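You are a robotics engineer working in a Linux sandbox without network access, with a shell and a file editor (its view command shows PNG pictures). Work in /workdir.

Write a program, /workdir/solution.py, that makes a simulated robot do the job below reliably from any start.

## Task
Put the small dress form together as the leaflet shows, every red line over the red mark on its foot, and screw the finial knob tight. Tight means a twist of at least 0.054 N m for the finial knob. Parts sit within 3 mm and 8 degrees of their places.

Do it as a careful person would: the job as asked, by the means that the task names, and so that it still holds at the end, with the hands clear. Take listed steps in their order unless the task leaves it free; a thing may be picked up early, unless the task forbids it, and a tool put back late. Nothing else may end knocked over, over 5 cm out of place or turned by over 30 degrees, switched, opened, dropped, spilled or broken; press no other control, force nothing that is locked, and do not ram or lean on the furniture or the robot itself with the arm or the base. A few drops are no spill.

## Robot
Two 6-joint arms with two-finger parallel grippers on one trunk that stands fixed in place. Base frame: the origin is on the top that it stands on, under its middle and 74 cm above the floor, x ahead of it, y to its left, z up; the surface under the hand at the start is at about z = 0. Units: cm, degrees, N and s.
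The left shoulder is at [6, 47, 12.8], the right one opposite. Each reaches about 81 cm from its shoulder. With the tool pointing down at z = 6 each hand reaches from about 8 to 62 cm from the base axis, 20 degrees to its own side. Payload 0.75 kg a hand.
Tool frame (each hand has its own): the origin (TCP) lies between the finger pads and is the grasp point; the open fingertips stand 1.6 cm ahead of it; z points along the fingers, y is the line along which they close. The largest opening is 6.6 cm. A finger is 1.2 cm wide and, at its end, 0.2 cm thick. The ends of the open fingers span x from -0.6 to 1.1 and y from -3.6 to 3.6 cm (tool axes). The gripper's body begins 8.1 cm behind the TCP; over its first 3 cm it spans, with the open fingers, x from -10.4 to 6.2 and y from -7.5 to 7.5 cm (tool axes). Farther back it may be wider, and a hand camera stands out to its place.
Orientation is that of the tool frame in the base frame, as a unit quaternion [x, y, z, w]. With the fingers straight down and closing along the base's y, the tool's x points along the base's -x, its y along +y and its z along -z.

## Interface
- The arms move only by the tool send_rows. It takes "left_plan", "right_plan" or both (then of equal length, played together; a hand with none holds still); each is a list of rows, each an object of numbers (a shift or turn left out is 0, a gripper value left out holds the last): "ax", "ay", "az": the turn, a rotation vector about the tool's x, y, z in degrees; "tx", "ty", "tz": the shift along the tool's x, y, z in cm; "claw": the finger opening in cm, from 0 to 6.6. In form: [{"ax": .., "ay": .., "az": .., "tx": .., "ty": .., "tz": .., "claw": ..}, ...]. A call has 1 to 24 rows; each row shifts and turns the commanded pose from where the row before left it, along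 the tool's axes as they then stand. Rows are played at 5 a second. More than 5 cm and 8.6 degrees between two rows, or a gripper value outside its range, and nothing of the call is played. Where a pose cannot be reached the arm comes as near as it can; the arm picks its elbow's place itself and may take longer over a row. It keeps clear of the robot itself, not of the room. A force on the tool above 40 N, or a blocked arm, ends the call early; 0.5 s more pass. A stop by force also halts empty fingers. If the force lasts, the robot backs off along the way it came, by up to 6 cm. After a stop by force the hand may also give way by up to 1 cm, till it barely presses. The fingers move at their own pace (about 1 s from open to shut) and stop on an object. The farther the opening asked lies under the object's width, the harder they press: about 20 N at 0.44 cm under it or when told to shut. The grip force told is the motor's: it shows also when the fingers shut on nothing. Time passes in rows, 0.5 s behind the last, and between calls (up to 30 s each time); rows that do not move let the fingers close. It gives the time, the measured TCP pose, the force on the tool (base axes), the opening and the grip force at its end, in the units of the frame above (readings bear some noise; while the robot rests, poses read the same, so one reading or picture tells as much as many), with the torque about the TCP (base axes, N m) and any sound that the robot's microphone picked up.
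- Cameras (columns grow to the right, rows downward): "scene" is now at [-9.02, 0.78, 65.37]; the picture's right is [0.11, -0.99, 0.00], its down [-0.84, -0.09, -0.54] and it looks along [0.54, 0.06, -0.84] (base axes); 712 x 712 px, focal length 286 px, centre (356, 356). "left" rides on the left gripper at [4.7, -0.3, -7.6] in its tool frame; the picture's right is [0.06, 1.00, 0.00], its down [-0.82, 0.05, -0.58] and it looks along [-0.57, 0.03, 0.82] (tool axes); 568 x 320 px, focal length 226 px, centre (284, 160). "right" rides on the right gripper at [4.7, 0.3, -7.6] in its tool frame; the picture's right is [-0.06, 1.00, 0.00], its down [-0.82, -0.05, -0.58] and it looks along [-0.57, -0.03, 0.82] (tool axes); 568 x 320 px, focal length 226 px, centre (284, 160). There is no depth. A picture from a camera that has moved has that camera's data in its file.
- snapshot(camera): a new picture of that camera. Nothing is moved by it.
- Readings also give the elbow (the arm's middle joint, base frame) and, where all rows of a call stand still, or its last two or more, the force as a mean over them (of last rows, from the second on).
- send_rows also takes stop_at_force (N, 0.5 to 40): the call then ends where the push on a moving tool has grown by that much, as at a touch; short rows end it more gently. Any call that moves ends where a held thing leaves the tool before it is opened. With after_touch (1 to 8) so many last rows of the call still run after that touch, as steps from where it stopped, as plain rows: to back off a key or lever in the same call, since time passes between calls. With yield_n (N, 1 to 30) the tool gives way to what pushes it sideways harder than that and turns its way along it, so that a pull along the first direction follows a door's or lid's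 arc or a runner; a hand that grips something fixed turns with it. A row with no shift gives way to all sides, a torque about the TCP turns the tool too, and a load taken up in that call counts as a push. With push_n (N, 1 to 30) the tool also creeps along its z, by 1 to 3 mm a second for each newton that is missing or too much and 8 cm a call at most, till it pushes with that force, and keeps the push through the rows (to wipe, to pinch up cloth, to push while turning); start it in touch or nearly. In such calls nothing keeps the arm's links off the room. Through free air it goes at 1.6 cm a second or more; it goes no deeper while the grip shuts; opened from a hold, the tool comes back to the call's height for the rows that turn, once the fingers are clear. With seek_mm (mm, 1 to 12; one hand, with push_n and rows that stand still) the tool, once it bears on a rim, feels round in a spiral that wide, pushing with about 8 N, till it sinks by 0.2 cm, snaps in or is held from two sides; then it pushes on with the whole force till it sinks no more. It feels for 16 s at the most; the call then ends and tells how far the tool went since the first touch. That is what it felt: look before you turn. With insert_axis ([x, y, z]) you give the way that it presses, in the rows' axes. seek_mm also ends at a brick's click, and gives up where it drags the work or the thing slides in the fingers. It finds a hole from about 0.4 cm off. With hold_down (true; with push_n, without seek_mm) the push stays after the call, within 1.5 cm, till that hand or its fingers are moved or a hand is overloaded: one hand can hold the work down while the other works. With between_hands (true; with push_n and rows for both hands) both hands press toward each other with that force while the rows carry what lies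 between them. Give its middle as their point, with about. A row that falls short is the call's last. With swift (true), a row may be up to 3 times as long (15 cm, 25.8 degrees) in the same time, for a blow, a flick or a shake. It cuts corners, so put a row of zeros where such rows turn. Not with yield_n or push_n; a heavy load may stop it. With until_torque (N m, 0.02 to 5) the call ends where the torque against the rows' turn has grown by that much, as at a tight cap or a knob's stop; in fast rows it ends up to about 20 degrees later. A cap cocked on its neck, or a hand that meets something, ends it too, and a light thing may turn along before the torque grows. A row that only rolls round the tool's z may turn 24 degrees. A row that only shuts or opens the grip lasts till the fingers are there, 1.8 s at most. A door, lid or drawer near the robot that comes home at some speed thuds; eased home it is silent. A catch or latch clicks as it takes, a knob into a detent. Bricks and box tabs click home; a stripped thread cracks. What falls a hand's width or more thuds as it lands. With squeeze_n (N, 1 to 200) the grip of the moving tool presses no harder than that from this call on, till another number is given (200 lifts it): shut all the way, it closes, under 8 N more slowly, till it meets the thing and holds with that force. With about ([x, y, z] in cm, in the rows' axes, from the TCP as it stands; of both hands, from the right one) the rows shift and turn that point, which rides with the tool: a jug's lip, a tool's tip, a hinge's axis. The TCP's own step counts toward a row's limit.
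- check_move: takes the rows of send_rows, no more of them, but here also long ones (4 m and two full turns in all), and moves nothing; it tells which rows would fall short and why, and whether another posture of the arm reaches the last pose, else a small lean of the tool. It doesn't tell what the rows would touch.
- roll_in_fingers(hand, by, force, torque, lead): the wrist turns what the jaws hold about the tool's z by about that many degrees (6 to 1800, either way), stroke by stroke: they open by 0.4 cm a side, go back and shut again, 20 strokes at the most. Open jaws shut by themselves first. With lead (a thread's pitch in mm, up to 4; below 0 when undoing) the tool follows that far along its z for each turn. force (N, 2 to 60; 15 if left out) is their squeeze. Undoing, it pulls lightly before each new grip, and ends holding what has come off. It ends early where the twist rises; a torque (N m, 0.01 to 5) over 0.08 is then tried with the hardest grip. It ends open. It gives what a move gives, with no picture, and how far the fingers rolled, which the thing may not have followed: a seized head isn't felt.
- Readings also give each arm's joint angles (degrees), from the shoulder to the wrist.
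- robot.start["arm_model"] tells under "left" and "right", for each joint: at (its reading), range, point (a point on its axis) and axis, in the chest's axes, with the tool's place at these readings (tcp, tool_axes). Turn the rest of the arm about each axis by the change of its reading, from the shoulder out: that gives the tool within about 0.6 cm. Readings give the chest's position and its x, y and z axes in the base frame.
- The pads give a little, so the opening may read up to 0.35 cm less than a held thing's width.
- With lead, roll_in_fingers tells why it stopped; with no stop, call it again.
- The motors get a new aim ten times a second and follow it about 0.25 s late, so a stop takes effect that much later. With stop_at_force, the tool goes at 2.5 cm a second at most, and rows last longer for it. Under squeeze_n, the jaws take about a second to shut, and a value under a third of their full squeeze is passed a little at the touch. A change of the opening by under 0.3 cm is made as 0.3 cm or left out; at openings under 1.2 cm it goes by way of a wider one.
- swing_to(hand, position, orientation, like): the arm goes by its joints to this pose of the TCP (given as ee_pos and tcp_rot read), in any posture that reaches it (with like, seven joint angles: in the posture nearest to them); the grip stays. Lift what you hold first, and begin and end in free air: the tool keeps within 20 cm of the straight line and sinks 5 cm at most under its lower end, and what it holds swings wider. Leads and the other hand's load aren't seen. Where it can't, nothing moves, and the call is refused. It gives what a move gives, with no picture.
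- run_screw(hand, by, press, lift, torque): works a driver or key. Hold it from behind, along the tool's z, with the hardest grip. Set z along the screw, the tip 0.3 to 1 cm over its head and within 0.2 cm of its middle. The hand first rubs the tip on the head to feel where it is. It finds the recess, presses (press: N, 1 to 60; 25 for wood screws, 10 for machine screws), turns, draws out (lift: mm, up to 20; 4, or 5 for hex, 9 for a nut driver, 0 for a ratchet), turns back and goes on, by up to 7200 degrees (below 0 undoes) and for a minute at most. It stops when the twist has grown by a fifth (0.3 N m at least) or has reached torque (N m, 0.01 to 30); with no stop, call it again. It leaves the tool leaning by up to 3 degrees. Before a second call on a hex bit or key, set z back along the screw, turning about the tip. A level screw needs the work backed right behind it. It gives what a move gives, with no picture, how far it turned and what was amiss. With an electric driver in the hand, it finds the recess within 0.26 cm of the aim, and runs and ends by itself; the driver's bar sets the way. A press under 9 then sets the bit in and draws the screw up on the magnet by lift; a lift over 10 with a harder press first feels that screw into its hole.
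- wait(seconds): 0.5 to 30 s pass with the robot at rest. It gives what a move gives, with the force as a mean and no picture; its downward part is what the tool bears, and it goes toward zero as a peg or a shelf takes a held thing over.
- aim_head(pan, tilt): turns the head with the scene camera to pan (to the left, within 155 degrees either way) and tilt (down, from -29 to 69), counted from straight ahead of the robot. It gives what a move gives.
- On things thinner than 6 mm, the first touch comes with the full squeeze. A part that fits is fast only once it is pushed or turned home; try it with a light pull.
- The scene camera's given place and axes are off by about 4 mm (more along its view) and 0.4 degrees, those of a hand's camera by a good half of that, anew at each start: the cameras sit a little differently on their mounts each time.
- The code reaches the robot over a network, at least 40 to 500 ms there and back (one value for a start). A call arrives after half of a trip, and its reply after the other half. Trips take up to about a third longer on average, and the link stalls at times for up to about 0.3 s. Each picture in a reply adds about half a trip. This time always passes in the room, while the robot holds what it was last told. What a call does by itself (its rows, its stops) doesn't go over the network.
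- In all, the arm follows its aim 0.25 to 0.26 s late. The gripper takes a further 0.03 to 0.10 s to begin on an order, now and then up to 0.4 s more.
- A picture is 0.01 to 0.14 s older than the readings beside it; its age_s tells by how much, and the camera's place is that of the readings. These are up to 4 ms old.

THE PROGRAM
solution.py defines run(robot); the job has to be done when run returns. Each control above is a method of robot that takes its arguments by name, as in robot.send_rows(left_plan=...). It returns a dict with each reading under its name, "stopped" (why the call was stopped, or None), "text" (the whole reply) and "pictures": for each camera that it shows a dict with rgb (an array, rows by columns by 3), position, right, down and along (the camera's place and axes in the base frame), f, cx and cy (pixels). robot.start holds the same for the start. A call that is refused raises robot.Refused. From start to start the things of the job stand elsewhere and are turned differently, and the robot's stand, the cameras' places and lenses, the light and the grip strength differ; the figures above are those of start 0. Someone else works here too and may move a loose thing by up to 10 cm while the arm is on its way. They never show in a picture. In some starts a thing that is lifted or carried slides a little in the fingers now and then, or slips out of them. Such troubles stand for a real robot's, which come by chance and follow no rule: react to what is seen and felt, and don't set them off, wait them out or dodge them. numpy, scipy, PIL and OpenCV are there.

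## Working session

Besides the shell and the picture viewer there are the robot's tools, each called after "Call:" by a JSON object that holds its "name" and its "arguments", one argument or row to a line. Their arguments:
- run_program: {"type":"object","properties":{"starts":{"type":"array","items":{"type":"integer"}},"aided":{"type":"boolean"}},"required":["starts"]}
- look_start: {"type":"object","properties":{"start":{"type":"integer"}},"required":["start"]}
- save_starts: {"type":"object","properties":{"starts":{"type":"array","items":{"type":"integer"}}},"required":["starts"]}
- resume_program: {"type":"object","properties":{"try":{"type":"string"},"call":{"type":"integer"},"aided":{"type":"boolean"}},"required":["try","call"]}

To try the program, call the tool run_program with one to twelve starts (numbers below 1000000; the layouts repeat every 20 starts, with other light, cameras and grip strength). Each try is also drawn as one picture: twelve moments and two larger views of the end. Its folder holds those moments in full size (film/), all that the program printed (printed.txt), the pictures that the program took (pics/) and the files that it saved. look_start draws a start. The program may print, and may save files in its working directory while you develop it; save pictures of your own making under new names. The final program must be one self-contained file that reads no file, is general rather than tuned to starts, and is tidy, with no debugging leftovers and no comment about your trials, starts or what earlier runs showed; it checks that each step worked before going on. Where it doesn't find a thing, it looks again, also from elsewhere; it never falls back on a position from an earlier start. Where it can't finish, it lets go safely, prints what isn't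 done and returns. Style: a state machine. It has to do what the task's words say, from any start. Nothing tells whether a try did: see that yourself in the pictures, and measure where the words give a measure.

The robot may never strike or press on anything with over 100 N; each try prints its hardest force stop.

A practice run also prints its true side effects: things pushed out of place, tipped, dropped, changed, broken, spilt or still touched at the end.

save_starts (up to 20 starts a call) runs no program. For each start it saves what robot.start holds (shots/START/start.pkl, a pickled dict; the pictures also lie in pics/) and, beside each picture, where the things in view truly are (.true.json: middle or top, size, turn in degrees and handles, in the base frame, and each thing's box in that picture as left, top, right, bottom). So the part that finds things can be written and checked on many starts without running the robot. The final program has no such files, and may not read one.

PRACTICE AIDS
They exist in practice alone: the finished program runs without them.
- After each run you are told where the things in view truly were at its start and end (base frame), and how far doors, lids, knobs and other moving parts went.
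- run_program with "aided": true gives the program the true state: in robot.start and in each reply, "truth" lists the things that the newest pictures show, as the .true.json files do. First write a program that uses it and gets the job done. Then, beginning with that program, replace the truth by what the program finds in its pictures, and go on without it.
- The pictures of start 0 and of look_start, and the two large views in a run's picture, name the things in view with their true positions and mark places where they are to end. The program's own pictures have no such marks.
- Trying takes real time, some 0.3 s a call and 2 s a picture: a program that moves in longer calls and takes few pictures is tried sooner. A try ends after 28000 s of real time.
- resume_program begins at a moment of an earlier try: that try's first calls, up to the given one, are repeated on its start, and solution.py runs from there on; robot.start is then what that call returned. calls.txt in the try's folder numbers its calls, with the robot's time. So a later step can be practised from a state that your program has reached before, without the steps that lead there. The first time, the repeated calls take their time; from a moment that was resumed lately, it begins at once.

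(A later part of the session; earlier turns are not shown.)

```bash
cd /workdir; cat src/i_search.py src/c_view.py
```

```text
# ----------------------------------------------------------------------------
# Finding loose parts by their silhouettes
# ----------------------------------------------------------------------------

FINER = 4  # silhouettes are drawn at this many times the picture's scale
SURFACE_KINDS = (OUTLINE, CREASE, DARK_LINE, RED_LINE)


@dataclass
class Sighting:
    name: str
    place: np.ndarray  # in the board's frame
    score: float  # the pixels that speak for it, less those against it
    area: float


@dataclass
class Match:
    name: str
    start: np.ndarray  # the rough place that the fit began at
    doubt: np.ndarray
    fit: Fit
    rating: float

    def differs(self, other):
        """Whether the other is more than the same pose again."""
        change = inverse(self.fit.pose) @ other.fit.pose
        symmetry = KIT[self.name].symmetry
        turned = symmetry < 4 and abs(wrap(yaw_of(change), 360 / symmetry)) > 30
        return other.name != self.name or tilt_of(change) > 25 or turned


def colour_gap(tone, colour):
    """How far tones are from a part's colour, in units of what light and shade make of it."""
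    change = tone - np.log(np.add(colour, 25))
    return np.sqrt((blueness(change) / 0.08) ** 2 + (redness(change) / 0.035) ** 2 + (change.mean(-1) / 0.3) ** 2)


def disc(size):
    return cv2.getStructuringElement(cv2.MORPH_ELLIPSE, (size | 1, size | 1))


def outlined(view, span):
    """The pixels that lie between sharp edges up to span pixels apart. Light and shade have soft ones."""
    slopes = norm(np.dstack([cv2.Sobel(view.tone, -1, *order) for order in ((1, 0), (0, 1))]))
    return cv2.morphologyEx((slopes > 0.3).astype(np.uint8), cv2.MORPH_CLOSE, disc(span)) > 0


def table_likeness(view, region, span):
    """From 0 to 1, how much each pixel looks like the white table top round it."""
    white = region & (blueness(view.tone) < 0.15) & (view.tone.mean(2) > 4.75)
    if white.any():
        white &= blueness(view.tone) > np.median(blueness(view.tone)[white]) - 0.03
    weights, size = white.astype(np.float32), (81, 81)
    change = view.tone - cv2.blur(view.tone * weights[..., None], size) / (cv2.blur(weights, size)[..., None] + 1e-6)
    likeness = ramp(blueness(change), -0.085, -0.035) * ramp(change.mean(2), -0.45, -0.2)
    likeness = np.where(outlined(view, span), likeness, 1).astype(np.float32)
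    return cv2.morphologyEx(likeness, cv2.MORPH_OPEN, disc(span // 3))


class Search:
    """What a picture shows lying on the board and the table round it, besides the known parts."""

    def __init__(self, rig, view, known):
        self.view, self.camera = view, rig.belief.place(view.camera, "board")
        height, width = view.covered.shape
        pixels = np.dstack(np.meshgrid(np.arange(width), np.arange(height))).astype(float)
        top, ground = (view.ground(self.camera, pixels, z) for z in (BOARD_SIZE[2], 0))
        x, y, _ = np.moveaxis(carry(rig.belief.place("board"), ground), -1, 0)
        rim = 0.1 + 1.2 * norm(ground - self.camera[:3, 3]) / view.focal
        on_board = beyond_board(top) < -rim
        on_table = np.minimum(beyond_board(top), beyond_board(ground)) > rim
        in_reach = (x > 2) & (x < 66) & (abs(y) < 56) & (view.covered == 0) & ~rig.backdrop(view)
        blue = ramp(blueness(view.tone), 0.1, 0.24)
        span = int(3 * view.focal / max(self.camera[2, 3], 18))
        bare = np.where(on_board, blue, np.maximum(blue, table_likeness(view, on_table & in_reach, span)))
        self.bare = (bare * in_reach).astype(np.float32)
        self.filled = ((1 - bare) * in_reach * (on_board | on_table)).astype(np.float32)
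        self.known = [(KIT[name].shape, rig.belief.place(name, view.camera)) for name in known]
        for name in known:
            self.explain(name, rig.belief.place(name, "board"))

    def silhouette(self, name, place):
        """A part's share of each pixel in a box round it, and the box's first corner."""
        spots = self.view.project(carry(inverse(self.camera) @ place, KIT[name].shape.hoops))
        corner = np.floor(spots.min((0, 1))).astype(int) - 1
        width, height = np.minimum(np.ceil(spots.max((0, 1))).astype(int) - corner + 2, 400)
        spots = np.rint((spots - corner + 0.5) * FINER - 0.5).astype(np.int32)
        mask = np.zeros((height * FINER, width * FINER), np.uint8)
        for band in np.concatenate([spots[:-1], spots[1:]], 1):
            cv2.fillConvexPoly(mask, cv2.convexHull(band), 255)
        return cv2.resize(mask, (width, height), interpolation=cv2.INTER_AREA) / np.float32(255), corner

    def explain(self, name, place):
        """Gives the pixels of a known part no more weight for any other."""
        points = carry(inverse(self.camera) @ place, KIT[name].shape.skin)
        if points[:, 2].min() > 2:
            hull = cv2.convexHull(np.rint(self.view.project(points)).astype(np.int32))
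            cv2.polylines(self.filled, [hull], True, 0, 2 + int(0.7 * self.view.focal / points[:, 2].mean()))
            cv2.fillConvexPoly(self.filled, hull, 0)

    def evidence(self, name):
        """For each pixel, from -1 to 1, whether it shows this part."""
        likeness = ramp(colour_gap(self.view.tone, KIT[name].colour), 4, 2)
        return (self.filled * (1.3 * likeness - 0.3) - self.bare).astype(np.float32)

    def scores(self, evidence, mask, corner, reach):
        """The evidence under a silhouette, for each shift by up to reach pixels."""
        size = mask.shape[::-1] + 2 * reach
        padded = cv2.warpAffine(evidence, np.c_[np.eye(2), reach - corner], tuple(map(int, size)))
        return cv2.matchTemplate(padded, mask, cv2.TM_CCORR)

    def scan(self, name, evidence, spot, reach):
        """The best place within reach pixels of spot for each posture of a part, best first."""
        part, sightings = KIT[name], []
        for posture in part.postures:
            place = self.placed(part, posture, spot)
            mask, corner = self.silhouette(name, place)
            _, score, _, step = cv2.minMaxLoc(self.scores(evidence, mask, corner, reach))
            score *= 1 - oddness(posture)
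            sightings.append(Sighting(name, self.placed(part, posture, spot + step - reach), score, mask.sum()))
        return sorted(sightings, key=lambda sighting: -sighting.score)

    def placed(self, part, posture, spot):
        """The posture on the board, or else on the table, with its middle seen at spot."""
        for level in (BOARD_SIZE[2], 0):
            middle = self.view.ground(self.camera, spot, level + carry(posture, part.middle)[2])
            if beyond_board(middle) < 0.6:
                break
        return shift(*middle[:2], level) @ posture

    def blobs(self):
        """Boxes (left, top, width, height, pixels) round what is not yet explained."""
        mask = cv2.morphologyEx((self.filled > 0.5).astype(np.uint8), cv2.MORPH_OPEN, np.ones((3, 3)))
        return [tuple(box) for box in cv2.connectedComponentsWithStats(mask)[2][1:] if box[4] >= 20]

    def sightings(self, names, blanks):
        """Rough places of those of these parts that show. Spots where a close look found nothing come last."""
        names, found, scans = list(names), [], {}

        def promise(sighting):
            middle = carry(sighting.place, KIT[sighting.name].middle)
            return sighting.score * 0.1 ** sum(norm(middle - blank) < 4 for blank in blanks)

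        while names:
            blobs = self.blobs()
            for name in names:
                fresh = [blob for blob in blobs if (name, blob) not in scans]
                evidence = self.evidence(name) if fresh else None
                for blob in fresh:
                    scans[name, blob] = self.best_in(name, evidence, blob)
            options = [scans[name, blob] for name in names for blob in blobs if scans[name, blob]]
            if not options:
                break
            found.append(max(options, key=promise))
            names.remove(found[-1].name)
            self.explain(found[-1].name, found[-1].place)
        return found

    def best_in(self, name, evidence, blob):
        left, top, width, height, _ = blob
        spot = np.array([left + width // 2, top + height // 2], float)
        area = self.silhouette(name, self.placed(KIT[name], KIT[name].postures[0], spot))[0].sum()
        if np.maximum(evidence[top:top + height, left:left + width], 0).sum() < 0.25 * area:
            return None
        best = self.scan(name, evidence, spot, np.array([width, height]) // 2 + 2)[0]
        return best if best.score > 0.22 * best.area else None

    def close_up(self, names, middle):
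        """Fits of these parts to what lies near middle (board frame), the best rated first."""
        view, back = self.view, inverse(self.camera)
        middle = carry(back, middle)
        spot, reach = view.project(middle), np.full(2, int(2.2 * view.focal / middle[2]))
        evidence = {name: self.evidence(name) for name in names}
        options = sorted((sighting for name in names for sighting in self.scan(name, evidence[name], spot, reach)),
                         key=lambda sighting: -sighting.score)
        top, chosen, matches = options[0].score, [], []
        for option in options:
            kin = [other.place[:3, 2] @ option.place[:3, 2] for other in chosen if other.name == option.name]
            new = len(kin) < (16 if KIT[option.name].radius < 2 else 6) and max(kin, default=0) < 0.93
            if new and option.score > max(0.7 * top, 0.2 * option.area):
                chosen.append(option)
        for option in chosen:
            name, part = option.name, KIT[option.name]
            doubt = lying_doubt(name, option.place)
            for angle in part.spins(option.place):
                start = option.place @ turn(2, angle)
                fit = view.fit(part.shape, back @ start, axes_of(back) @ doubt @ axes_of(back).T, self.known)
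                if fit:
                    region = self.scores(evidence[name], *self.silhouette(name, self.camera @ fit.pose), 0 * reach)
                    rating = region.item() / top + fit.share(*SURFACE_KINDS) + fit.red_mark - oddness(start)
                    matches.append(Match(name, start, doubt, fit, rating))
        return sorted(matches, key=lambda match: -match.rating)

    def standing(self, name, place):
        """Whether a part is seen at its place: True, False, or None where the picture can't tell."""
        mask, corner = self.silhouette(name, place)
        middle = carry(inverse(self.camera) @ place, KIT[name].middle)
        if middle[2] < 6 or self.view.camera != "scene camera" and norm(middle) > 38:
            return None
        centimetre = self.view.focal / middle[2]
        reach = np.full(2, int(3 * centimetre))
        scores = self.scores(self.evidence(name), mask, corner, reach) / (mask.sum() + 1)
        here, (_, best, _, step) = scores[tuple(reach)], cv2.minMaxLoc(scores)
        if here < -0.35 or best > max(here + 0.3, 0.3) and norm(step - reach) > 1.2 * centimetre:
            return False
        return True if here > 0.35 else None


def oddness(place):
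    """A part is taken to stand upright unless it looks clearly otherwise."""
    return 0.08 * (tilt_of(place) > 45)


def lying_doubt(name, place):
    """The covariance of a rough place (board frame). Over the board's edge a part may be tilted."""
    beyond = beyond_board(carry(place, KIT[name].shape.skin))
    if beyond.min() < 0.3 and beyond.max() > 0.5:
        return spread((0.5, 0.5, 0.25), (6, 6, 9))
    return spread((0.4, 0.4, 0.03), (0.3, 0.3, 9)) if tilt_of(place) < 1 else spread((0.4, 0.4, 0.1), (6, 6, 9))
# ----------------------------------------------------------------------------
# Matching a shape to a picture
# ----------------------------------------------------------------------------

STEP = 0.5  # pixels between the samples across an edge
PIXEL_NOISE = 0.6
BOARD_COLOUR = np.array([62.0, 80.0, 96.0])
BLUE = 0.17  # the least blueness of the board


def sample(image, spots):
    flat = np.ascontiguousarray(spots.reshape(len(spots), -1, 2), np.float32)
    values = cv2.remap(image, flat, None, cv2.INTER_LINEAR, borderMode=cv2.BORDER_REPLICATE)
    return values.reshape(spots.shape[:-1] + image.shape[2:])


def blueness(tone):
    return tone[..., 2] - tone[..., 0]


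def redness(tone):
    """How much redder a tone is than cloth, wood or steel of the same warmth."""
    return tone[..., 0] - tone[..., 1] + 0.38 * blueness(tone)


def ramp(values, low, high):
    return np.clip((values - low) / (high - low), 0, 1)


@dataclass
class Marks:
    """Edge points of a shape as a camera should see them (camera frame)."""
    points: np.ndarray
    planes: np.ndarray
    kinds: np.ndarray

    def __getitem__(self, keep):
        return Marks(self.points[keep], self.planes[keep], self.kinds[keep])

    @property
    def across(self):
        return unit(self.planes[:, :2])


@dataclass
class Fit:
    pose: np.ndarray  # of the shape, in the camera frame
    information: np.ndarray  # what the picture alone tells about that pose
    pull: np.ndarray  # the gradient that goes with the information
    marks: Marks
    support: np.ndarray  # from 0 to 1 for each mark

    def share(self, *kinds):
        chosen = np.isin(self.marks.kinds, kinds or (OUTLINE, DARK_LINE, RED_LINE, LIGHT_LINE))
        return self.support[chosen].sum() / (chosen.sum() + 3)

    @property
    def red_mark(self):
        """Above 0 where the red mark shows as it should, below 0 where it is missed."""
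        return float(np.clip((self.support[self.marks.kinds == RED_LINE] - 0.2).sum() / 10, -0.2, 0.3))


def colour_gains(rgb):
    """Gains that give the work board the same colour in every camera."""
    smooth = cv2.blur(rgb.astype(np.float32), (5, 5)) + 1
    ratio = smooth[..., 2] / smooth[..., 0]
    board = (ratio > 1.2) & (smooth[..., 2] > 50)
    if board.mean() < 0.005:
        return np.ones(3, np.float32)
    return (BOARD_COLOUR / np.median(smooth[board], axis=0)).astype(np.float32)


class View:
    def __init__(self, picture, gains):
        self.light = cv2.GaussianBlur((picture["rgb"].astype(np.float32) * gains) ** 2, (0, 0), 0.6)
        self.rgb = np.sqrt(self.light)
        self.focal = picture["f"]
        self.middle = np.array([picture["cx"], picture["cy"]]) - 0.5
        axes = np.array([picture["right"], picture["down"], picture["along"]]).T
        self.told = pose(Rotation.from_matrix(axes).as_matrix(), picture["position"])
        self.tone = np.log(self.rgb + 25)
        self.covered = np.zeros(self.rgb.shape[:2], np.uint8)

    def project(self, points):
        return points[..., :2] / np.maximum(points[..., 2:], 0.5) * self.focal + self.middle

    def ground(self, camera, spots, height):
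        """Where the rays through these pixels meet a level plane."""
        rays = np.concatenate([(spots - self.middle) / self.focal, np.ones_like(spots[..., :1])], -1) @ camera[:3, :3].T
        return camera[:3, 3] + rays * (height - camera[2, 3]) / np.minimum(rays[..., 2:], -1e-3)

    def shows(self, points):
        spots = np.rint(self.project(points)).astype(int)
        limit = np.array(self.covered.shape[::-1]) - 4
        inside = ((spots > 2) & (spots < limit)).all(-1) & (points[..., 2] > 2)
        spots = np.clip(spots, 0, limit)
        return inside & (self.covered[spots[..., 1], spots[..., 0]] == 0)

    def cover(self, spots, rim):
        """Rules out the convex region round these pixels, and a rim beyond."""
        hull = cv2.convexHull(np.rint(spots).astype(np.int32))
        cv2.fillConvexPoly(self.covered, hull, 1)
        cv2.polylines(self.covered, [hull], True, 1, 2 * rim)

    def marks(self, shape, place, others=(), gap=2.5):
        """The visible edge points of shape at place; others are (shape, place) that may hide it."""
        points, planes, kinds = shape.edges(inverse(place)[:3, 3])
        marks = Marks(carry(place, points), planes @ place[:3, :3].T, kinds)
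        marks = marks[self.shows(marks.points)]
        cells = np.floor(self.project(marks.points) / gap) @ (8, 8192) + marks.kinds
        marks = marks[np.unique(cells, return_index=True)[1]]
        for body, where in [(shape, place), *others]:
            back = inverse(where)
            marks = marks[~body.hides(carry(back, marks.points), back[:3, 3])]
        return marks

    def peaks(self, marks, reach):
        """Places and strengths of the edges and lines that lie across each mark."""
        pad = 7
        count = 2 * int(reach / STEP) + 3
        steps = (np.arange(count + 2 * pad) - (count - 1) / 2 - pad) * STEP
        across = marks.across
        spots = self.project(marks.points)[:, None] + steps[:, None] * across[:, None]
        along = (across @ [[0, 1], [-1, 0]])[:, None]
        light = sum(sample(self.light, spots + k * along) for k in (-1, 0, 1)) / 3
        tone = np.log(np.sqrt(light) + 25)

        def at(values, k):
            return values[:, pad + k:pad + k + count]

        shape = norm(at(light, 2) - at(light, -2))
        strength = np.minimum(1.5 * norm(at(tone, 2) - at(tone, -2)), norm(at(tone, 5) - at(tone, -5)))
        on_board = blueness(at(tone, -5)) > BLUE
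        strength[on_board & (marks.kinds == OUTLINE)[:, None]] *= 0.3
        for kind, values, side, gain in ((DARK_LINE, -tone.mean(2), 4, 1.5),
                                         (RED_LINE, tone[..., 0] - tone[..., 1], 7, 1.5),
                                         (LIGHT_LINE, tone[..., :2].mean(2), 5, 2.0)):
            rows = marks.kinds == kind
            values = values[rows]
            core = (at(values, -1) + at(values, 0) + at(values, 1)) / 3
            shape[rows] = core - (at(values, -side) + at(values, side)) / 2
            strength[rows] = gain * (core - np.maximum(at(values, -side), at(values, side)))
        strength[~(blueness(at(tone, 6) + at(tone, -6)) > 2 * BLUE)
                 & (marks.kinds == LIGHT_LINE)[:, None]] = 0
        left, mid, right = shape[:, :-2], shape[:, 1:-1], shape[:, 2:]
        top = (mid > left) & (mid >= right)
        finer = 0.5 * (left - right) / np.minimum(left - 2 * mid + right, -1e-6)
        places = steps[pad + 1:-pad - 1] + STEP * np.where(top, finer, 0)
        strength = np.maximum(strength[:, 1:-1], 0) ** 2
        return places, top * strength / (strength + 0.08 ** 2)

    def slopes(self, marks, origin):
        """How far each mark moves across its edge for a pose step of the shape at origin."""
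        scale = self.focal / marks.points[:, 2] / norm(marks.planes[:, :2])
        push = marks.planes * scale[:, None]
        return np.c_[push, np.radians(np.cross(marks.points - origin, push))]

    def best_guess(self, marks, place, covariance, rng):
        """The step within covariance that brings the marks nearest to edges."""
        slopes = self.slopes(marks, place[:3, 3])
        doubt = np.sqrt(((slopes @ covariance) * slopes).sum(1))
        reach = float(np.clip(2.5 * np.quantile(doubt, 0.8), 3, 40))
        places, strengths = self.peaks(marks, reach)
        root = np.linalg.cholesky(covariance + 1e-9 * np.eye(6))
        slopes = slopes @ root
        draws = rng.normal(size=(600, 6)) * rng.uniform(0.2, 1.3, (600, 1))
        draws[0] = 0
        columns = np.arange(len(slopes))
        for blur in np.geomspace(max(reach / 6, 1), 0.8, 4):
            width = 2 * int(3 * blur / STEP) + 1
            bell = np.exp(-0.5 * ((np.arange(width) - width // 2) * STEP / blur) ** 2)
            score = np.zeros_like(strengths)
            padded = np.pad(strengths, ((0, 0), (width // 2, width // 2)))
            for k in range(width):
                np.maximum(score, bell[k] * padded[:, k:k + score.shape[1]], out=score)
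            score[:, [0, -1]] = 0
            cells = np.rint(draws @ slopes.T / STEP).astype(int) + score.shape[1] // 2
            total = score[columns, np.clip(cells, 0, score.shape[1] - 1)].sum(1)
            best = draws[np.argsort((draws ** 2).sum(1) - total)[:20]]
            local = np.linalg.inv(np.eye(6) + slopes.T @ slopes / len(slopes) / (0.6 * blur) ** 2)
            draws = np.repeat(best, 20, 0) + rng.normal(size=(400, 6)) @ np.linalg.cholesky(local).T
            draws[::20] = best
        return root @ best[0]

    def fit(self, shape, expected, covariance, others=()):
        """Fits shape near the expected pose. Gives None where too little of it is in view."""
        marks = self.marks(shape, expected, others, gap=4)
        if len(marks.kinds) < 12:
            return None
        place = nudged(expected, self.best_guess(marks, expected, covariance, np.random.default_rng(0)))
        prior = np.linalg.inv(covariance + 1e-9 * np.eye(6))
        for widths in ((2.5, 2.0, 1.5, 1.2), (1.2, 1.0, 0.8, 0.8)):
            marks = self.marks(shape, place, others)
            if len(marks.kinds) < 12:
                return None
            places, strengths = self.peaks(marks, 2.5 * widths[0])
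            slopes = self.slopes(marks, place[:3, 3])
            rows, step, start = np.arange(len(slopes)), np.zeros(6), offset(place, expected)
            for width in widths:
                misses = places - (slopes @ step)[:, None]
                weights = strengths * np.exp(-0.5 * (misses / width) ** 2)
                chosen = weights.argmax(1)
                support = weights[rows, chosen]
                weighted = slopes.T * support / PIXEL_NOISE ** 2
                information, pull = weighted @ slopes, weighted @ places[rows, chosen]
                step = np.linalg.solve(information + prior, pull - prior @ start)
            place = nudged(place, step)
        return Fit(place, information, pull - information @ step, marks, support)
```

```bash
cd /workdir; cat dev/trace.py dev/x7.py dev/h1.py dev/tr.sh dev/replay.py dev/ed.py dev/plantest.py; cat src/b_shape.py | sed -n 1,175p; ls runs
```

```text
# ---- development tracing (not part of the final program) ----
import pickle as _pickle, time as _time, os as _os
np.set_printoptions(precision=2, suppress=True, linewidth=200)
_COL=[(0,255,0),(255,255,0),(0,255,255),(255,0,255),(255,255,255)]
def _short(n): return {'dress form foot':'foot','turned column':'column','finial knob':'knob','dress form work board':'board','dress form leaflet':'leaflet','hem cage':'hem cage'}.get(n,n.split()[0])
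class _T: n=0; log=[]; truth={}; clock=0; last=None
_call0=Rig.call
def _call(self,control,**kw):
    _T.n+=1
    r=_call0(self,control,**kw)
    _T.last=r
    if 'clock' in r: _T.clock=r['clock']
    for t in r.get('truth',[]) or []: _T.truth[_short(t['name'])]=t
    _T.log.append((control,kw,{k:v for k,v in r.items() if k!='pictures'}))
    txt=r.get('text','')
    if r.get('stopped') or control in('roll_in_fingers',) or 'sound' in r or 'short' in txt: print(f'  [{_T.n}] {control} ->',r.get('stopped'),'|',' '.join(l for l in txt.split('\n') if not l.startswith(('left_','right_','chest','head','clock')))[:500])
    return r
Rig.call=_call
def say(*a): print(f'[{_T.n} {_T.clock:.0f}s]',*a,flush=True)
_snap0=Rig.snapshot
def _snap(self,camera):
    v=_snap0(self,camera); v.n=_T.n; v.drawn=[]; return v
Rig.snapshot=_snap
def _overlay(view,name,fit):
    _os.makedirs('ov',exist_ok=True)
    view.drawn.append(fit); H,W=view.rgb.shape[:2]
    uv=np.vstack([view.project(f.marks.points) for f in view.drawn]); c=(uv.min(0)+uv.max(0))/2; r=max((uv.max(0)-uv.min(0)).max()/2+12,45)
    z=440/(2*r); M=np.array([[z,0,220-z*c[0]],[0,z,220-z*c[1]]])
    im=cv2.warpAffine((255*np.clip(view.rgb/230,0,1)**.7).astype(np.uint8),M,(440,440),flags=cv2.INTER_CUBIC)
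    for f in view.drawn:
        for p,k,s in zip(view.project(f.marks.points)*z+M[:,2],f.marks.kinds,f.support):
            cv2.circle(im,(int(round(p[0])),int(round(p[1]))),1,_COL[k] if s>.3 else (255,0,0),-1)
    if not view.camera.startswith('scene'): im=np.ascontiguousarray(im[::-1,::-1])
    cv2.putText(im,f'{view.n} {view.camera[0]} {name} {fit.share():.2f}',(4,16),0,.55,(255,255,0),1,cv2.LINE_AA)
    cv2.imwrite(f'ov/{view.n:04d}.jpg',im[:,:,::-1])
_match0=Rig.match
def _match(self,view,name):
    before=self.belief.place(name,view.camera); fit=_match0(self,view,name)
    if fit is None: print(f'  [{view.n}] {view.camera[0]} {name} not in view'); return fit
    cam=self.belief.place(view.camera)
    print(f'  [{view.n}] {view.camera[0]} {name} n={len(fit.support)} share={fit.share():.2f} moved={offset(cam@fit.pose,cam@before)}')
    _overlay(view,name,fit); return fit
Rig.match=_match
_drive0=Arm.drive
def _drive(self,path,*a,**k):
    _drive0(self,path,*a,**k)
    if TRACE_MOVES: print(f'  [{_T.n}] {self.side[0]} drive {len(path)} dq={self.joints-path[-1]} miss={offset(tool_at(self.side,self.joints),tool_at(self.side,path[-1]))[:3]} F={_T.last[self.side+"_contact_force"]}')
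Arm.drive=_drive
TRACE_MOVES=False
def true_pose(t):
    return shift(t['centre'][0],t['centre'][1],t['foot_top_z'][0])@turn(2,t['yaw'])
def dump_log(robot): _pickle.dump(_T.log,open('log.pkl','wb'))
def _wrap_states():
    for st in State:
        nm=st.name.lower()
        if hasattr(Job,nm):
            def f(self,_f=getattr(Job,nm),_n=st.name):
                t0=_time.process_time(); r=_f(self); m=self.move; extra=''
                if _n=='CHOOSE' and r is State.REACH: extra=f'{m.name} {m.arm.side} fits={m.fits} from {self.belief.place(m.name)[:2,3]} tilt {tilt_of(self.belief.place(m.name)):.0f} to {m.target[:2,3]} tilt {tilt_of(m.target):.0f} hand tilt {180-tilt_of(self.belief.place(m.name)@m.grip):.0f}/{180-tilt_of(m.target@m.grip):.0f}'
                if _n in('ALIGN','INSERT','RELEASE'): extra=f'{m.name} astray {self.astray(m.name)} sd {np.sqrt(np.diag(self.belief.expect(m.name,KIT[m.name].carrier)[1]))} F={_T.last.get(m.arm.side+"_contact_force")}'+(f' true {_T.truth[m.name]["centre"]} yaw {_T.truth[m.name]["yaw"]} tilt {_T.truth[m.name]["tilt"]}' if m.name in _T.truth else '')
                if _n in('SCREW','TIGHTEN','INSPECT','STRAIGHTEN'): extra=f'gap {self.astray("knob")[2]:.2f} free {np.mean(self.free_twists or [0]):.3f} twisted {np.array([self.twisted(n) for n in ORDER[2:7]]).round(1)} true {[int(wrap(_T.truth[n]["yaw"]-_T.truth["foot"]["yaw"],360/min(KIT[n].symmetry,4 if n!="knob" else 1))) for n in ORDER[1:] if n in _T.truth and "foot" in _T.truth]}'
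                if _n=='GRASP': extra=f'{m.name} w={m.arm.opening} inhand {offset(self.belief.values[m.name],inverse(m.grip))[:3]}'
                say(_n,'->',r.name,extra,f'cpu {_time.process_time()-t0:.1f}'); return r
            setattr(Job,nm,f)
_wrap_states()
_extra0=Job.extra_twist
def _extra(self):
    t=_extra0(self); say(f'  extra twist {t:.3f} at {self.builder.joints[5]:.0f} w={self.builder.opening}'); return t
Job.extra_twist=_extra
def _pack(job,state):
    rig=job.rig; d={}
    def conv(v):
        if isinstance(v,Arm): return ('arm',v.side)
        if isinstance(v,Move): return ('move',{k:conv(x) for k,x in v.__dict__.items()})
        if isinstance(v,Pinch): return ('pinch',[(n,i) for n in KIT for i,p in enumerate(KIT[n].pinches) if p is v][0])
        if isinstance(v,State): return ('state',v.name)
        return ('raw',v)
    return dict(state=state.name,belief=rig.belief.__dict__,arms={s:{k:v for k,v in a.__dict__.items() if k!='rig'} for s,a in rig.arms.items()},
        rig={k:v for k,v in rig.__dict__.items() if k not in('robot','belief','arms')},job={k:conv(v) for k,v in job.__dict__.items() if k not in('rig','belief')},n=_T.n,truth=_T.truth)
def checkpoint(job,state):
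    _os.makedirs('ck',exist_ok=True); _pickle.dump(_pack(job,state),open(f'ck/{_T.n:04d}_{state.name}.pkl','wb'))
def restore(robot,path):
    d=_pickle.load(open(path,'rb')); class_=type('R',(),{}); fake=class_(); fake.start=_pickle.load(open('/workdir/shots/0/start.pkl','rb'))
    job=Job(fake); rig=job.rig; rig.robot=robot; rig.belief.__dict__.update(d['belief']); rig.__dict__.update(d['rig'])
    for s,a in d['arms'].items(): rig.arms[s].__dict__.update(a)
    def conv(t):
        k,v=t
        if k=='arm': return rig.arms[v]
        if k=='move': return Move(**{a:conv(x) for a,x in v.items()})
        if k=='pinch': return KIT[v[0]].pinches[v[1]]
        if k=='state': return State[v]
        return v
    for k,t in d['job'].items(): setattr(job,k,conv(t))
    _T.n=d['n']; _T.truth=d['truth']; _T.last=robot.start
    return job,State[d['state']]
MAX_CALLS=1300
def _drive_states(job,state):
    n0=_T.n
    while state is not State.DONE and _T.n<n0+MAX_CALLS:
        checkpoint(job,state)
        state=job.step(state)
RESUME=None
def _examine_log(f=Search.close_up):
    def g(self,names,middle):
        ms=f(self,names,middle)
        if ms:
            m=ms[0]; lead=m.rating-max((o.rating for o in ms if m.differs(o)),default=0); P=self.camera@m.fit.pose
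            print(f'  [{self.view.n}] {self.view.camera[0]} close-up {m.name} share {m.fit.share(*SURFACE_KINDS):.2f} lead {lead:.2f} red {m.fit.red_mark:.2f} tilt {tilt_of(P):.0f}'); _overlay(self.view,m.name,m.fit)
        else: print(f'  [{self.view.n}] close-up nothing')
        return ms
    Search.close_up=g
_examine_log()
def _vs_truth(job):
    out=[]
    for n in ORDER:
        if n in job.rig.found and n in _T.truth and job.belief.parents[n]=='board':
            T=job.belief.place(n); t=_T.truth[n]; out.append(f"{n[:4]} d{norm(carry(T,KIT[n].middle)[:2]-t['centre'][:2]):.1f} t{tilt_of(T):.0f}/{t['tilt']}"+(f" y{wrap(yaw_of(T)-t['yaw'],360/KIT[n].symmetry):.0f}" if n not in('neck','knob') and t['tilt']<45 else ''))
    return ' | '.join(out)
_choose1=Job.choose
def _choose2(self):
    first=self.site is None and not self.rig.rough and not self.rig.missing
    if first: say('KNOWN',_vs_truth(self))
    return _choose1(self)
Job.choose=_choose2
def run(robot):
    import sys,contextlib,io,traceback
    if not RESUME: _pickle.dump(robot.start,open('start.pkl','wb'))
    job,state=restore(robot,RESUME) if RESUME else (Job(robot),State.WAKE)
    with open('trace.txt','w',buffering=1) as f, contextlib.redirect_stdout(f):
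        try: _drive_states(job,state); job.report()
        except Exception: traceback.print_exc(file=f)
    lines=open('trace.txt').read().split('\n'); notes=[l[:110] for l in lines if l and not l.startswith(('[','  ['))]
    print('\n'.join(notes[-8:])); say('built',len(job.rig.built)); dump_log(robot)
# offline harness: restore a checkpoint and pair it with recorded pictures
exec(open('/workdir/dev/load.py').read())
import contextlib, io
exec(open('/workdir/dev/trace.py').read())
def rundir(run): return glob.glob('/workdir/runs/'+run)[0]
def recorded(run):
    d=rundir(run); log=pickle.load(open(d+'/log.pkl','rb'))
    fs=[f for f in sorted(glob.glob(d+'/pics/*.png'),key=lambda f:int(os.path.basename(f).split('_')[0])) if not os.path.basename(f).startswith('000')]
    snaps=[i+1 for i,(c,k,r) in enumerate(log) if c=='snapshot']
    return log,dict(zip(snaps,fs))
class Feed:
    class Refused(Exception): pass
    def __init__(s,run,n): s.log,s.files=recorded(run); s.i=n; s.start=s.log[n-1][2]
    def __getattr__(s,name):
        def f(**kw):
            c,k,r=s.log[s.i]; s.i+=1; assert c==name,(s.i,c,name); r=dict(r)
            if c=='snapshot': r['pictures']={k['camera']:loadpic(s.files[s.i])}
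            return r
        return f
def at(run,n):
    """job restored at the last checkpoint before call n, with the picture of call n"""
    d=rundir(run); ck=[f for f in sorted(glob.glob(d+'/ck/*.pkl'),key=os.path.getmtime) if int(os.path.basename(f)[:4])<n][-1]
    feed=Feed(run,n-1); job,state=restore(feed,ck); _T.n=n-1
    for c,k,r in feed.log[int(os.path.basename(ck)[:4]):n-1]:
        if 'left_ee_pos' in r: job.rig.read(r)
    return job,job.rig.look(feed.log[n-1][1]['camera'])
def maps(s):
    v=s.view; im=(255*np.clip(v.rgb/230,0,1)**.7).astype(np.uint8); m=np.dstack([s.filled*255,s.bare*120,0*s.bare]).astype(np.uint8)
    return im,m
def ck(run,name):
    f=glob.glob(rundir(run)+f'/ck/{name}*.pkl')[0]; n=int(os.path.basename(f)[:4]); job,state=restore(Feed(run,n),f); job.rig.__dict__.setdefault('blanks',[]); return job
#!/bin/bash
# usage: tr.sh RUN [lo hi] : states only, or everything between two call numbers
f=$(ls -d /workdir/runs/$1)/trace.txt
if [ -z "$2" ]; then grep -v '^  \[[0-9]*\] [lrs] ' $f | grep -v 'CHOOSE -> EXAMINE\|EXAMINE -> CHOOSE\|REACH -> GRASP\|ALIGN -> INSERT\|INSERT -> RELEASE\|SCREW -> SCREW\|extra twist' | sed 's/ sd \[[^]]*\]//; s/ F=None//; s/ cpu 0\.[0-9]//' | cut -c1-${W:-170}
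else awk -v lo=$2 -v hi=$3 '{ if (match($0,/\[[0-9]+/)) { n=substr($0,RSTART+1,RLENGTH-1)+0 } if (n>=lo && n<=hi) print }' $f | cut -c1-${W:-260}; fi
# usage: replay.py RUN [solution file] [outdir]: feeds the recorded replies of a whole run to a program
import sys,os,pickle,json,glob,cv2,numpy as np
run=glob.glob('/workdir/runs/'+sys.argv[1])[0]; sol=sys.argv[2] if len(sys.argv)>2 else run+'/solution.py'; out=sys.argv[3] if len(sys.argv)>3 else '/tmp/rp'
os.makedirs(out,exist_ok=True); os.chdir(out)
def _lp(path):
    p=json.load(open(path[:-4]+'.json')); p['rgb']=cv2.imread(path)[:,:,::-1].copy(); return p
_log=pickle.load(open(run+'/log.pkl','rb'))
_fs=[f for f in sorted(glob.glob(run+'/pics/*.png'),key=lambda f:int(os.path.basename(f).split('_')[0])) if not os.path.basename(f).startswith('000')]
class Replay:
    class Refused(Exception): pass
    def __init__(s):
        s.i=s.k=0; s.off=False
        if os.path.exists(run+'/start.pkl'): s.start=pickle.load(open(run+'/start.pkl','rb'))
        else:
            n=run.split('start')[-1]; s.start=pickle.load(open(f'/workdir/shots/{n}/start.pkl','rb')); j=json.load(open(f'/workdir/shots/{n}/pics/000_scene.true.json')); s.start['truth']=j if isinstance(j,list) else j['things']
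    def __getattr__(s,name):
        def f(**kw):
            if s.i>=len(_log): raise SystemExit('end of the record')
            c,k,r=_log[s.i]; s.i+=1
            if c!=name: raise SystemExit(f'call {s.i}: {name} instead of {c}')
            if not s.off and str(k)!=str(kw): s.off=True; print('*** arguments differ from call',s.i)
            r=dict(r)
            if c=='snapshot': r['pictures']={k['camera']:_lp(_fs[s.k])}; s.k+=1
            return r
        return f
_g={'__name__':'sol'}; exec(compile(open(sol).read(),sol,'exec'),_g); _g['run'](Replay())
def sub(path, old, new, count=1):
    s=open('/workdir/'+path).read(); assert old in s, (path, old); open('/workdir/'+path,'w').write(s.replace(old,new,count))
def cut(path,a,b,new=''):
    s=open('/workdir/'+path).read(); i=s.index(a); j=s.index(b,i) if b else len(s); open('/workdir/'+path,'w').write(s[:i]+new+s[j:])
exec(open('/workdir/solution.py').read())
import pickle,json,sys,glob
class R: pass
for n in (map(int,sys.argv[1:]) if len(sys.argv)>1 else range(20)):
    r=R(); r.start=pickle.load(open(f'/workdir/shots/{n}/start.pkl','rb')); tr={}
    for f in glob.glob(f'/workdir/shots/{n}/pics/*.true.json'):
        j=json.load(open(f))
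        for t in (j if isinstance(j,list) else j['things']): tr[t['name']]=t
    r.start['truth']=list(tr.values())
    if len(tr)<11 or any(t['tilt']>20 for k,t in tr.items() if 'leaf' not in k): print(n,'skip'); continue
    job=Job(r); setup(job,r); rig=job.rig; B=rig.belief
    for s in SIDES: B.read_joints(s,PARKED[s])
    out=[]; t0=_time.time()
    try:
        for _ in range(22):
            if rig.built==ORDER: break
            Job.choose.__defaults__[0](job); m=job.move
            out.append(f"{m.name[:3]}{m.arm.side[0].upper()}{180-tilt_of(B.place(m.name)@m.grip):.0f}/{180-tilt_of(m.target@m.grip):.0f}{'*' if m.fits else ''}")
            if m.fits: B.reset(m.name,shift(z=KIT[m.name].seat),SEATED,KIT[m.name].carrier); rig.built.append(m.name)
            else: B.reset(m.name,inverse(B.place('board'))@m.target,ON_BOARD,'board')
    except Trouble as e: out.append(str(e))
    print(n,job.builder.side[0],job.site[:2,3].round(),' '.join(out),round(_time.time()-t0),flush=True)

# ----------------------------------------------------------------------------
# Shapes: surfaces, edges and painted lines that a camera can be matched to
# ----------------------------------------------------------------------------

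OUTLINE, CREASE, DARK_LINE, RED_LINE, LIGHT_LINE = range(5)
ANGLES = np.radians(np.arange(0, 360, 5.0))
LAYER = 0.05


def ring(radius, z):
    return np.stack([radius * np.cos(ANGLES), radius * np.sin(ANGLES), z + 0 * ANGLES], -1)


def between(a, b, count):
    """Evenly spread points that keep off both ends."""
    t = (np.arange(count)[:, None] + 0.5) / count
    return np.asarray(a) * (1 - t) + np.asarray(b) * t


class Shape:
    """A body round its z axis, which stands on z = 0 and faces -y."""

    def __init__(self, height):
        self.height = height
        self.pairs = np.zeros((0, 4, 3))  # neighbours on the surface: point, normal, point, normal
        self.lines = np.zeros((0, 3, 3))  # point, tangent, surface normal (0 for a wire)
        self.line_kinds = np.zeros(0, int)
        self.radii = np.zeros((int(np.ceil(height / LAYER)), len(ANGLES)))
        self.layers = (np.arange(len(self.radii)) + 0.5) * LAYER

    def add_pairs(self, p1, n1, p2, n2):
        new = np.stack(np.broadcast_arrays(p1, n1, p2, n2), -2).reshape(-1, 4, 3)
        self.pairs = np.concatenate([self.pairs, new])

    def add_line(self, points, normals, kind):
        tangents = unit(np.gradient(points, axis=0))
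        new = np.stack(np.broadcast_arrays(points, tangents, normals), -2)
        self.lines = np.concatenate([self.lines, new])
        self.line_kinds = np.r_[self.line_kinds, [kind] * len(new)]

    def add_solid(self, *runs):
        """Runs of rings from the bottom up. Each is smooth, with an edge where two meet."""
        runs = [np.array(run) for run in runs]
        below = -UP
        for run in runs:
            around = np.roll(run, -1, 1) - np.roll(run, 1, 1)
            normals = unit(np.cross(around, np.gradient(run, axis=0)))
            self.add_pairs(run[0], below, run[0], normals[0])
            self.add_pairs(run[:-1], normals[:-1], run[1:], normals[1:])
            self.add_pairs(run[1:-1], normals[1:-1],
                           np.roll(run, 1, 1)[1:-1], np.roll(normals, 1, 1)[1:-1])
            below = normals[-1]
        self.add_pairs(runs[-1][-1], below, runs[-1][-1], UP)
        rings = np.concatenate(runs)
        radii = [np.interp(ANGLES, np.arctan2(r[:, 1], r[:, 0]), norm(r[:, :2]), period=2 * np.pi)
                 for r in rings]
        layered = [np.interp(self.layers, rings[:, 0, 2], column, 0, 0) for column in np.transpose(radii)]
        self.radii = np.maximum(self.radii, np.transpose(layered))

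    def add_lathe(self, *runs):
        """Runs of (radius, z), turned round the axis."""
        solid = []
        for run in map(np.array, runs):
            legs = [np.linspace(a, b, 2 + int(norm(b - a) / 0.25), endpoint=False) for a, b in zip(run, run[1:])]
            solid.append([ring(r, z) for r, z in np.concatenate([*legs, run[-1:]])])
        self.add_solid(*solid)

    def add_peg(self, half, z0, z1, chamfer):
        inner, z = half - chamfer, z1 - chamfer
        for quarter in range(4):
            rot = turn(2, 90 * quarter)[:3, :3]
            side, beside, slope = rot[:, 0], rot[:, 1], unit(rot[:, 0] + UP)
            for a, b, n1, n2 in (((half, half, z0), (half, half, z), side, beside),
                                 ((half, -half, z0), (half, half, z0), UP, side),
                                 ((half, -half, z), (half, half, z), side, slope),
                                 ((inner, -inner, z1), (inner, inner, z1), slope, UP)):
                points = between(a, b, 6) @ rot.T
                self.add_pairs(points, n1, points, n2)
        within = (self.layers > z0) & (self.layers < z1)
        halves = half - np.maximum(self.layers[within, None] - z, 0)
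        self.radii[within] = halves / np.maximum(abs(np.cos(ANGLES)), abs(np.sin(ANGLES)))

    def add_socket(self, half, z, facing):
        """The rim of a square hole in the level face at z that looks up (1) or down (-1)."""
        for quarter in range(4):
            rot = turn(2, 90 * quarter)[:3, :3]
            points = between((half, -half, z), (half, half, z), 8) @ rot.T
            self.add_pairs(points, facing * UP, points, unit(facing * UP - 0.1 * rot[:, 0]))

    def depth(self, points):
        """How far points lie inside, measured toward the axis; negative outside."""
        layer = np.floor(points[..., 2] / LAYER).astype(int)
        sector = np.rint(np.arctan2(points[..., 1], points[..., 0]) / ANGLES[1]).astype(int)
        radius = self.radii[np.clip(layer, 0, len(self.radii) - 1), sector % len(ANGLES)]
        ends = np.minimum(points[..., 2], self.height - points[..., 2])
        return np.minimum(radius - np.hypot(points[..., 0], points[..., 1]), ends)

    @cached_property
    def skin(self):
        """Points all over the surface, about 1 cm apart."""
        points = np.concatenate([self.pairs[:, 0], self.lines[:, 0]])
        return points[np.unique(np.floor(points) @ (1, 64, 4096), return_index=True)[1]]

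    @cached_property
    def hoops(self):
        """Level cuts through the solid body, from the bottom up."""
        solid = np.flatnonzero(self.radii[:, 0])
        layers = np.linspace(solid[0], solid[-1], 2 + len(solid) // 7).astype(int)
        return np.array([ring(self.radii[k], self.layers[k])[::3] for k in layers])

    def resting(self, tilt):
        """The pose in which it lies tilted on z = 0, its middle over the origin."""
        place = turn(0, tilt) @ shift(z=-self.height / 2)
        return shift(z=-carry(place, np.r_[self.pairs[:, 0], self.lines[:, 0]])[:, 2].min()) @ place

    @cached_property
    def rests(self):
        """The tilts about x at which it stays lying, upright first."""
        centre = UP * np.average(self.layers, weights=(self.radii ** 2).sum(1))
        heights = np.array([carry(self.resting(tilt), centre)[2] for tilt in range(360)])
        lowest = np.min([np.roll(heights, k) for k in range(-8, 9)], axis=0)
        return np.flatnonzero(heights <= lowest)

    @cached_property
    def drums(self):
        """Upright elliptic drums (half axes, bottom, top) that enclose the body."""
        points = np.concatenate([self.pairs[:, 0], self.lines[:, 0]])
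        cuts = np.linspace(0, self.height, 2 + int(self.height / 1.2))
        bands = [(points[abs(points[:, 2] - (low + high) / 2) <= (high - low) / 2 + 1e-6], low, high)
                 for low, high in zip(cuts, cuts[1:])]
        return np.array([(*np.maximum(abs(band[:, :2]).max(0), 0.85), low, high)
                         for band, low, high in bands])

    def distance(self, points):
        """Roughly how far points (own frame) are from the body."""
        a, b, low, high = self.drums.T
        x, y, z = points[..., :1], points[..., 1:2], points[..., 2:]
        radial = np.hypot(x, y) * (1 - 1 / np.maximum(np.hypot(x / a, y / b), 1e-6))
        axial = np.maximum(low - z, z - high)
        outside = np.hypot(np.maximum(radial, 0), np.maximum(axial, 0))
        return (outside + np.minimum(np.maximum(radial, axial), 0)).min(-1)

    def hides(self, points, eye):
        """Which points (own frame) lie behind the body as seen from eye."""
        reach = np.hypot(self.radii.max(), self.height / 2)
        rays = unit(eye - points)
        to_middle = UP * self.height / 2 - points
        middle = (to_middle * rays).sum(1)
        half_chord = np.sqrt(np.maximum(reach ** 2 - norm(to_middle) ** 2 + middle ** 2, 0))
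        near, far = np.maximum(middle - half_chord, 0.15), middle + half_chord
        test = (half_chord > 0) & (far > near)
        steps = np.linspace(near[test], far[test], 32).T
        hidden = np.zeros(len(points), bool)
        marched = points[test, None] + steps[..., None] * rays[test, None]
        hidden[test] = (self.depth(marched) > 0.04).any(1)
        return hidden

    def edges(self, eye):
        """Edge points that face eye: points, normals of their planes of sight, kinds."""
        p1, n1, p2, n2 = self.pairs.transpose(1, 0, 2)
        f1, f2 = ((eye - p1) * n1).sum(1), ((eye - p2) * n2).sum(1)
        rim = f1 * f2 < 0
        t = (f1[rim] / (f1[rim] - f2[rim]))[:, None]
        rim_points = p1[rim] * (1 - t) + p2[rim] * t
        rim_normals = unit(n1[rim] * (1 - t) + n2[rim] * t)
        fold = (f1 > 0) & (f2 > 0) & (p1 == p2).all(1)
        points, tangents, normals = self.lines.transpose(1, 0, 2)
        seen = (unit(eye - points) * normals).sum(1) >= 0.3 * norm(normals)
        inner = np.concatenate([p1[fold], points[seen]])
        along = np.concatenate([np.cross(n1[fold], n2[fold]), tangents[seen]])
        kinds = np.r_[[OUTLINE] * rim.sum(), [CREASE] * fold.sum(), self.line_kinds[seen]]
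        return (np.concatenate([rim_points, inner]),
                np.concatenate([rim_normals, unit(np.cross(along, eye - inner))]), kinds.astype(int))

002_start1
003_start0
004_start0
005_start1
006_start19
007_start19
008_start0
009_start0
009_start5
010_start0
010_start19
010_start5
010_start6
011_start0
011_start6
012_start6
013_start6
014_start6
015_start6
016_start6
017_start22
017_start23
017_start24
017_start28
017_start31
017_start33
017_start34
017_start35
017_start36
017_start39
018_start40
018_start44
018_start54
020_start60
020_start61
020_start62
020_start63
020_start64
020_start74
```

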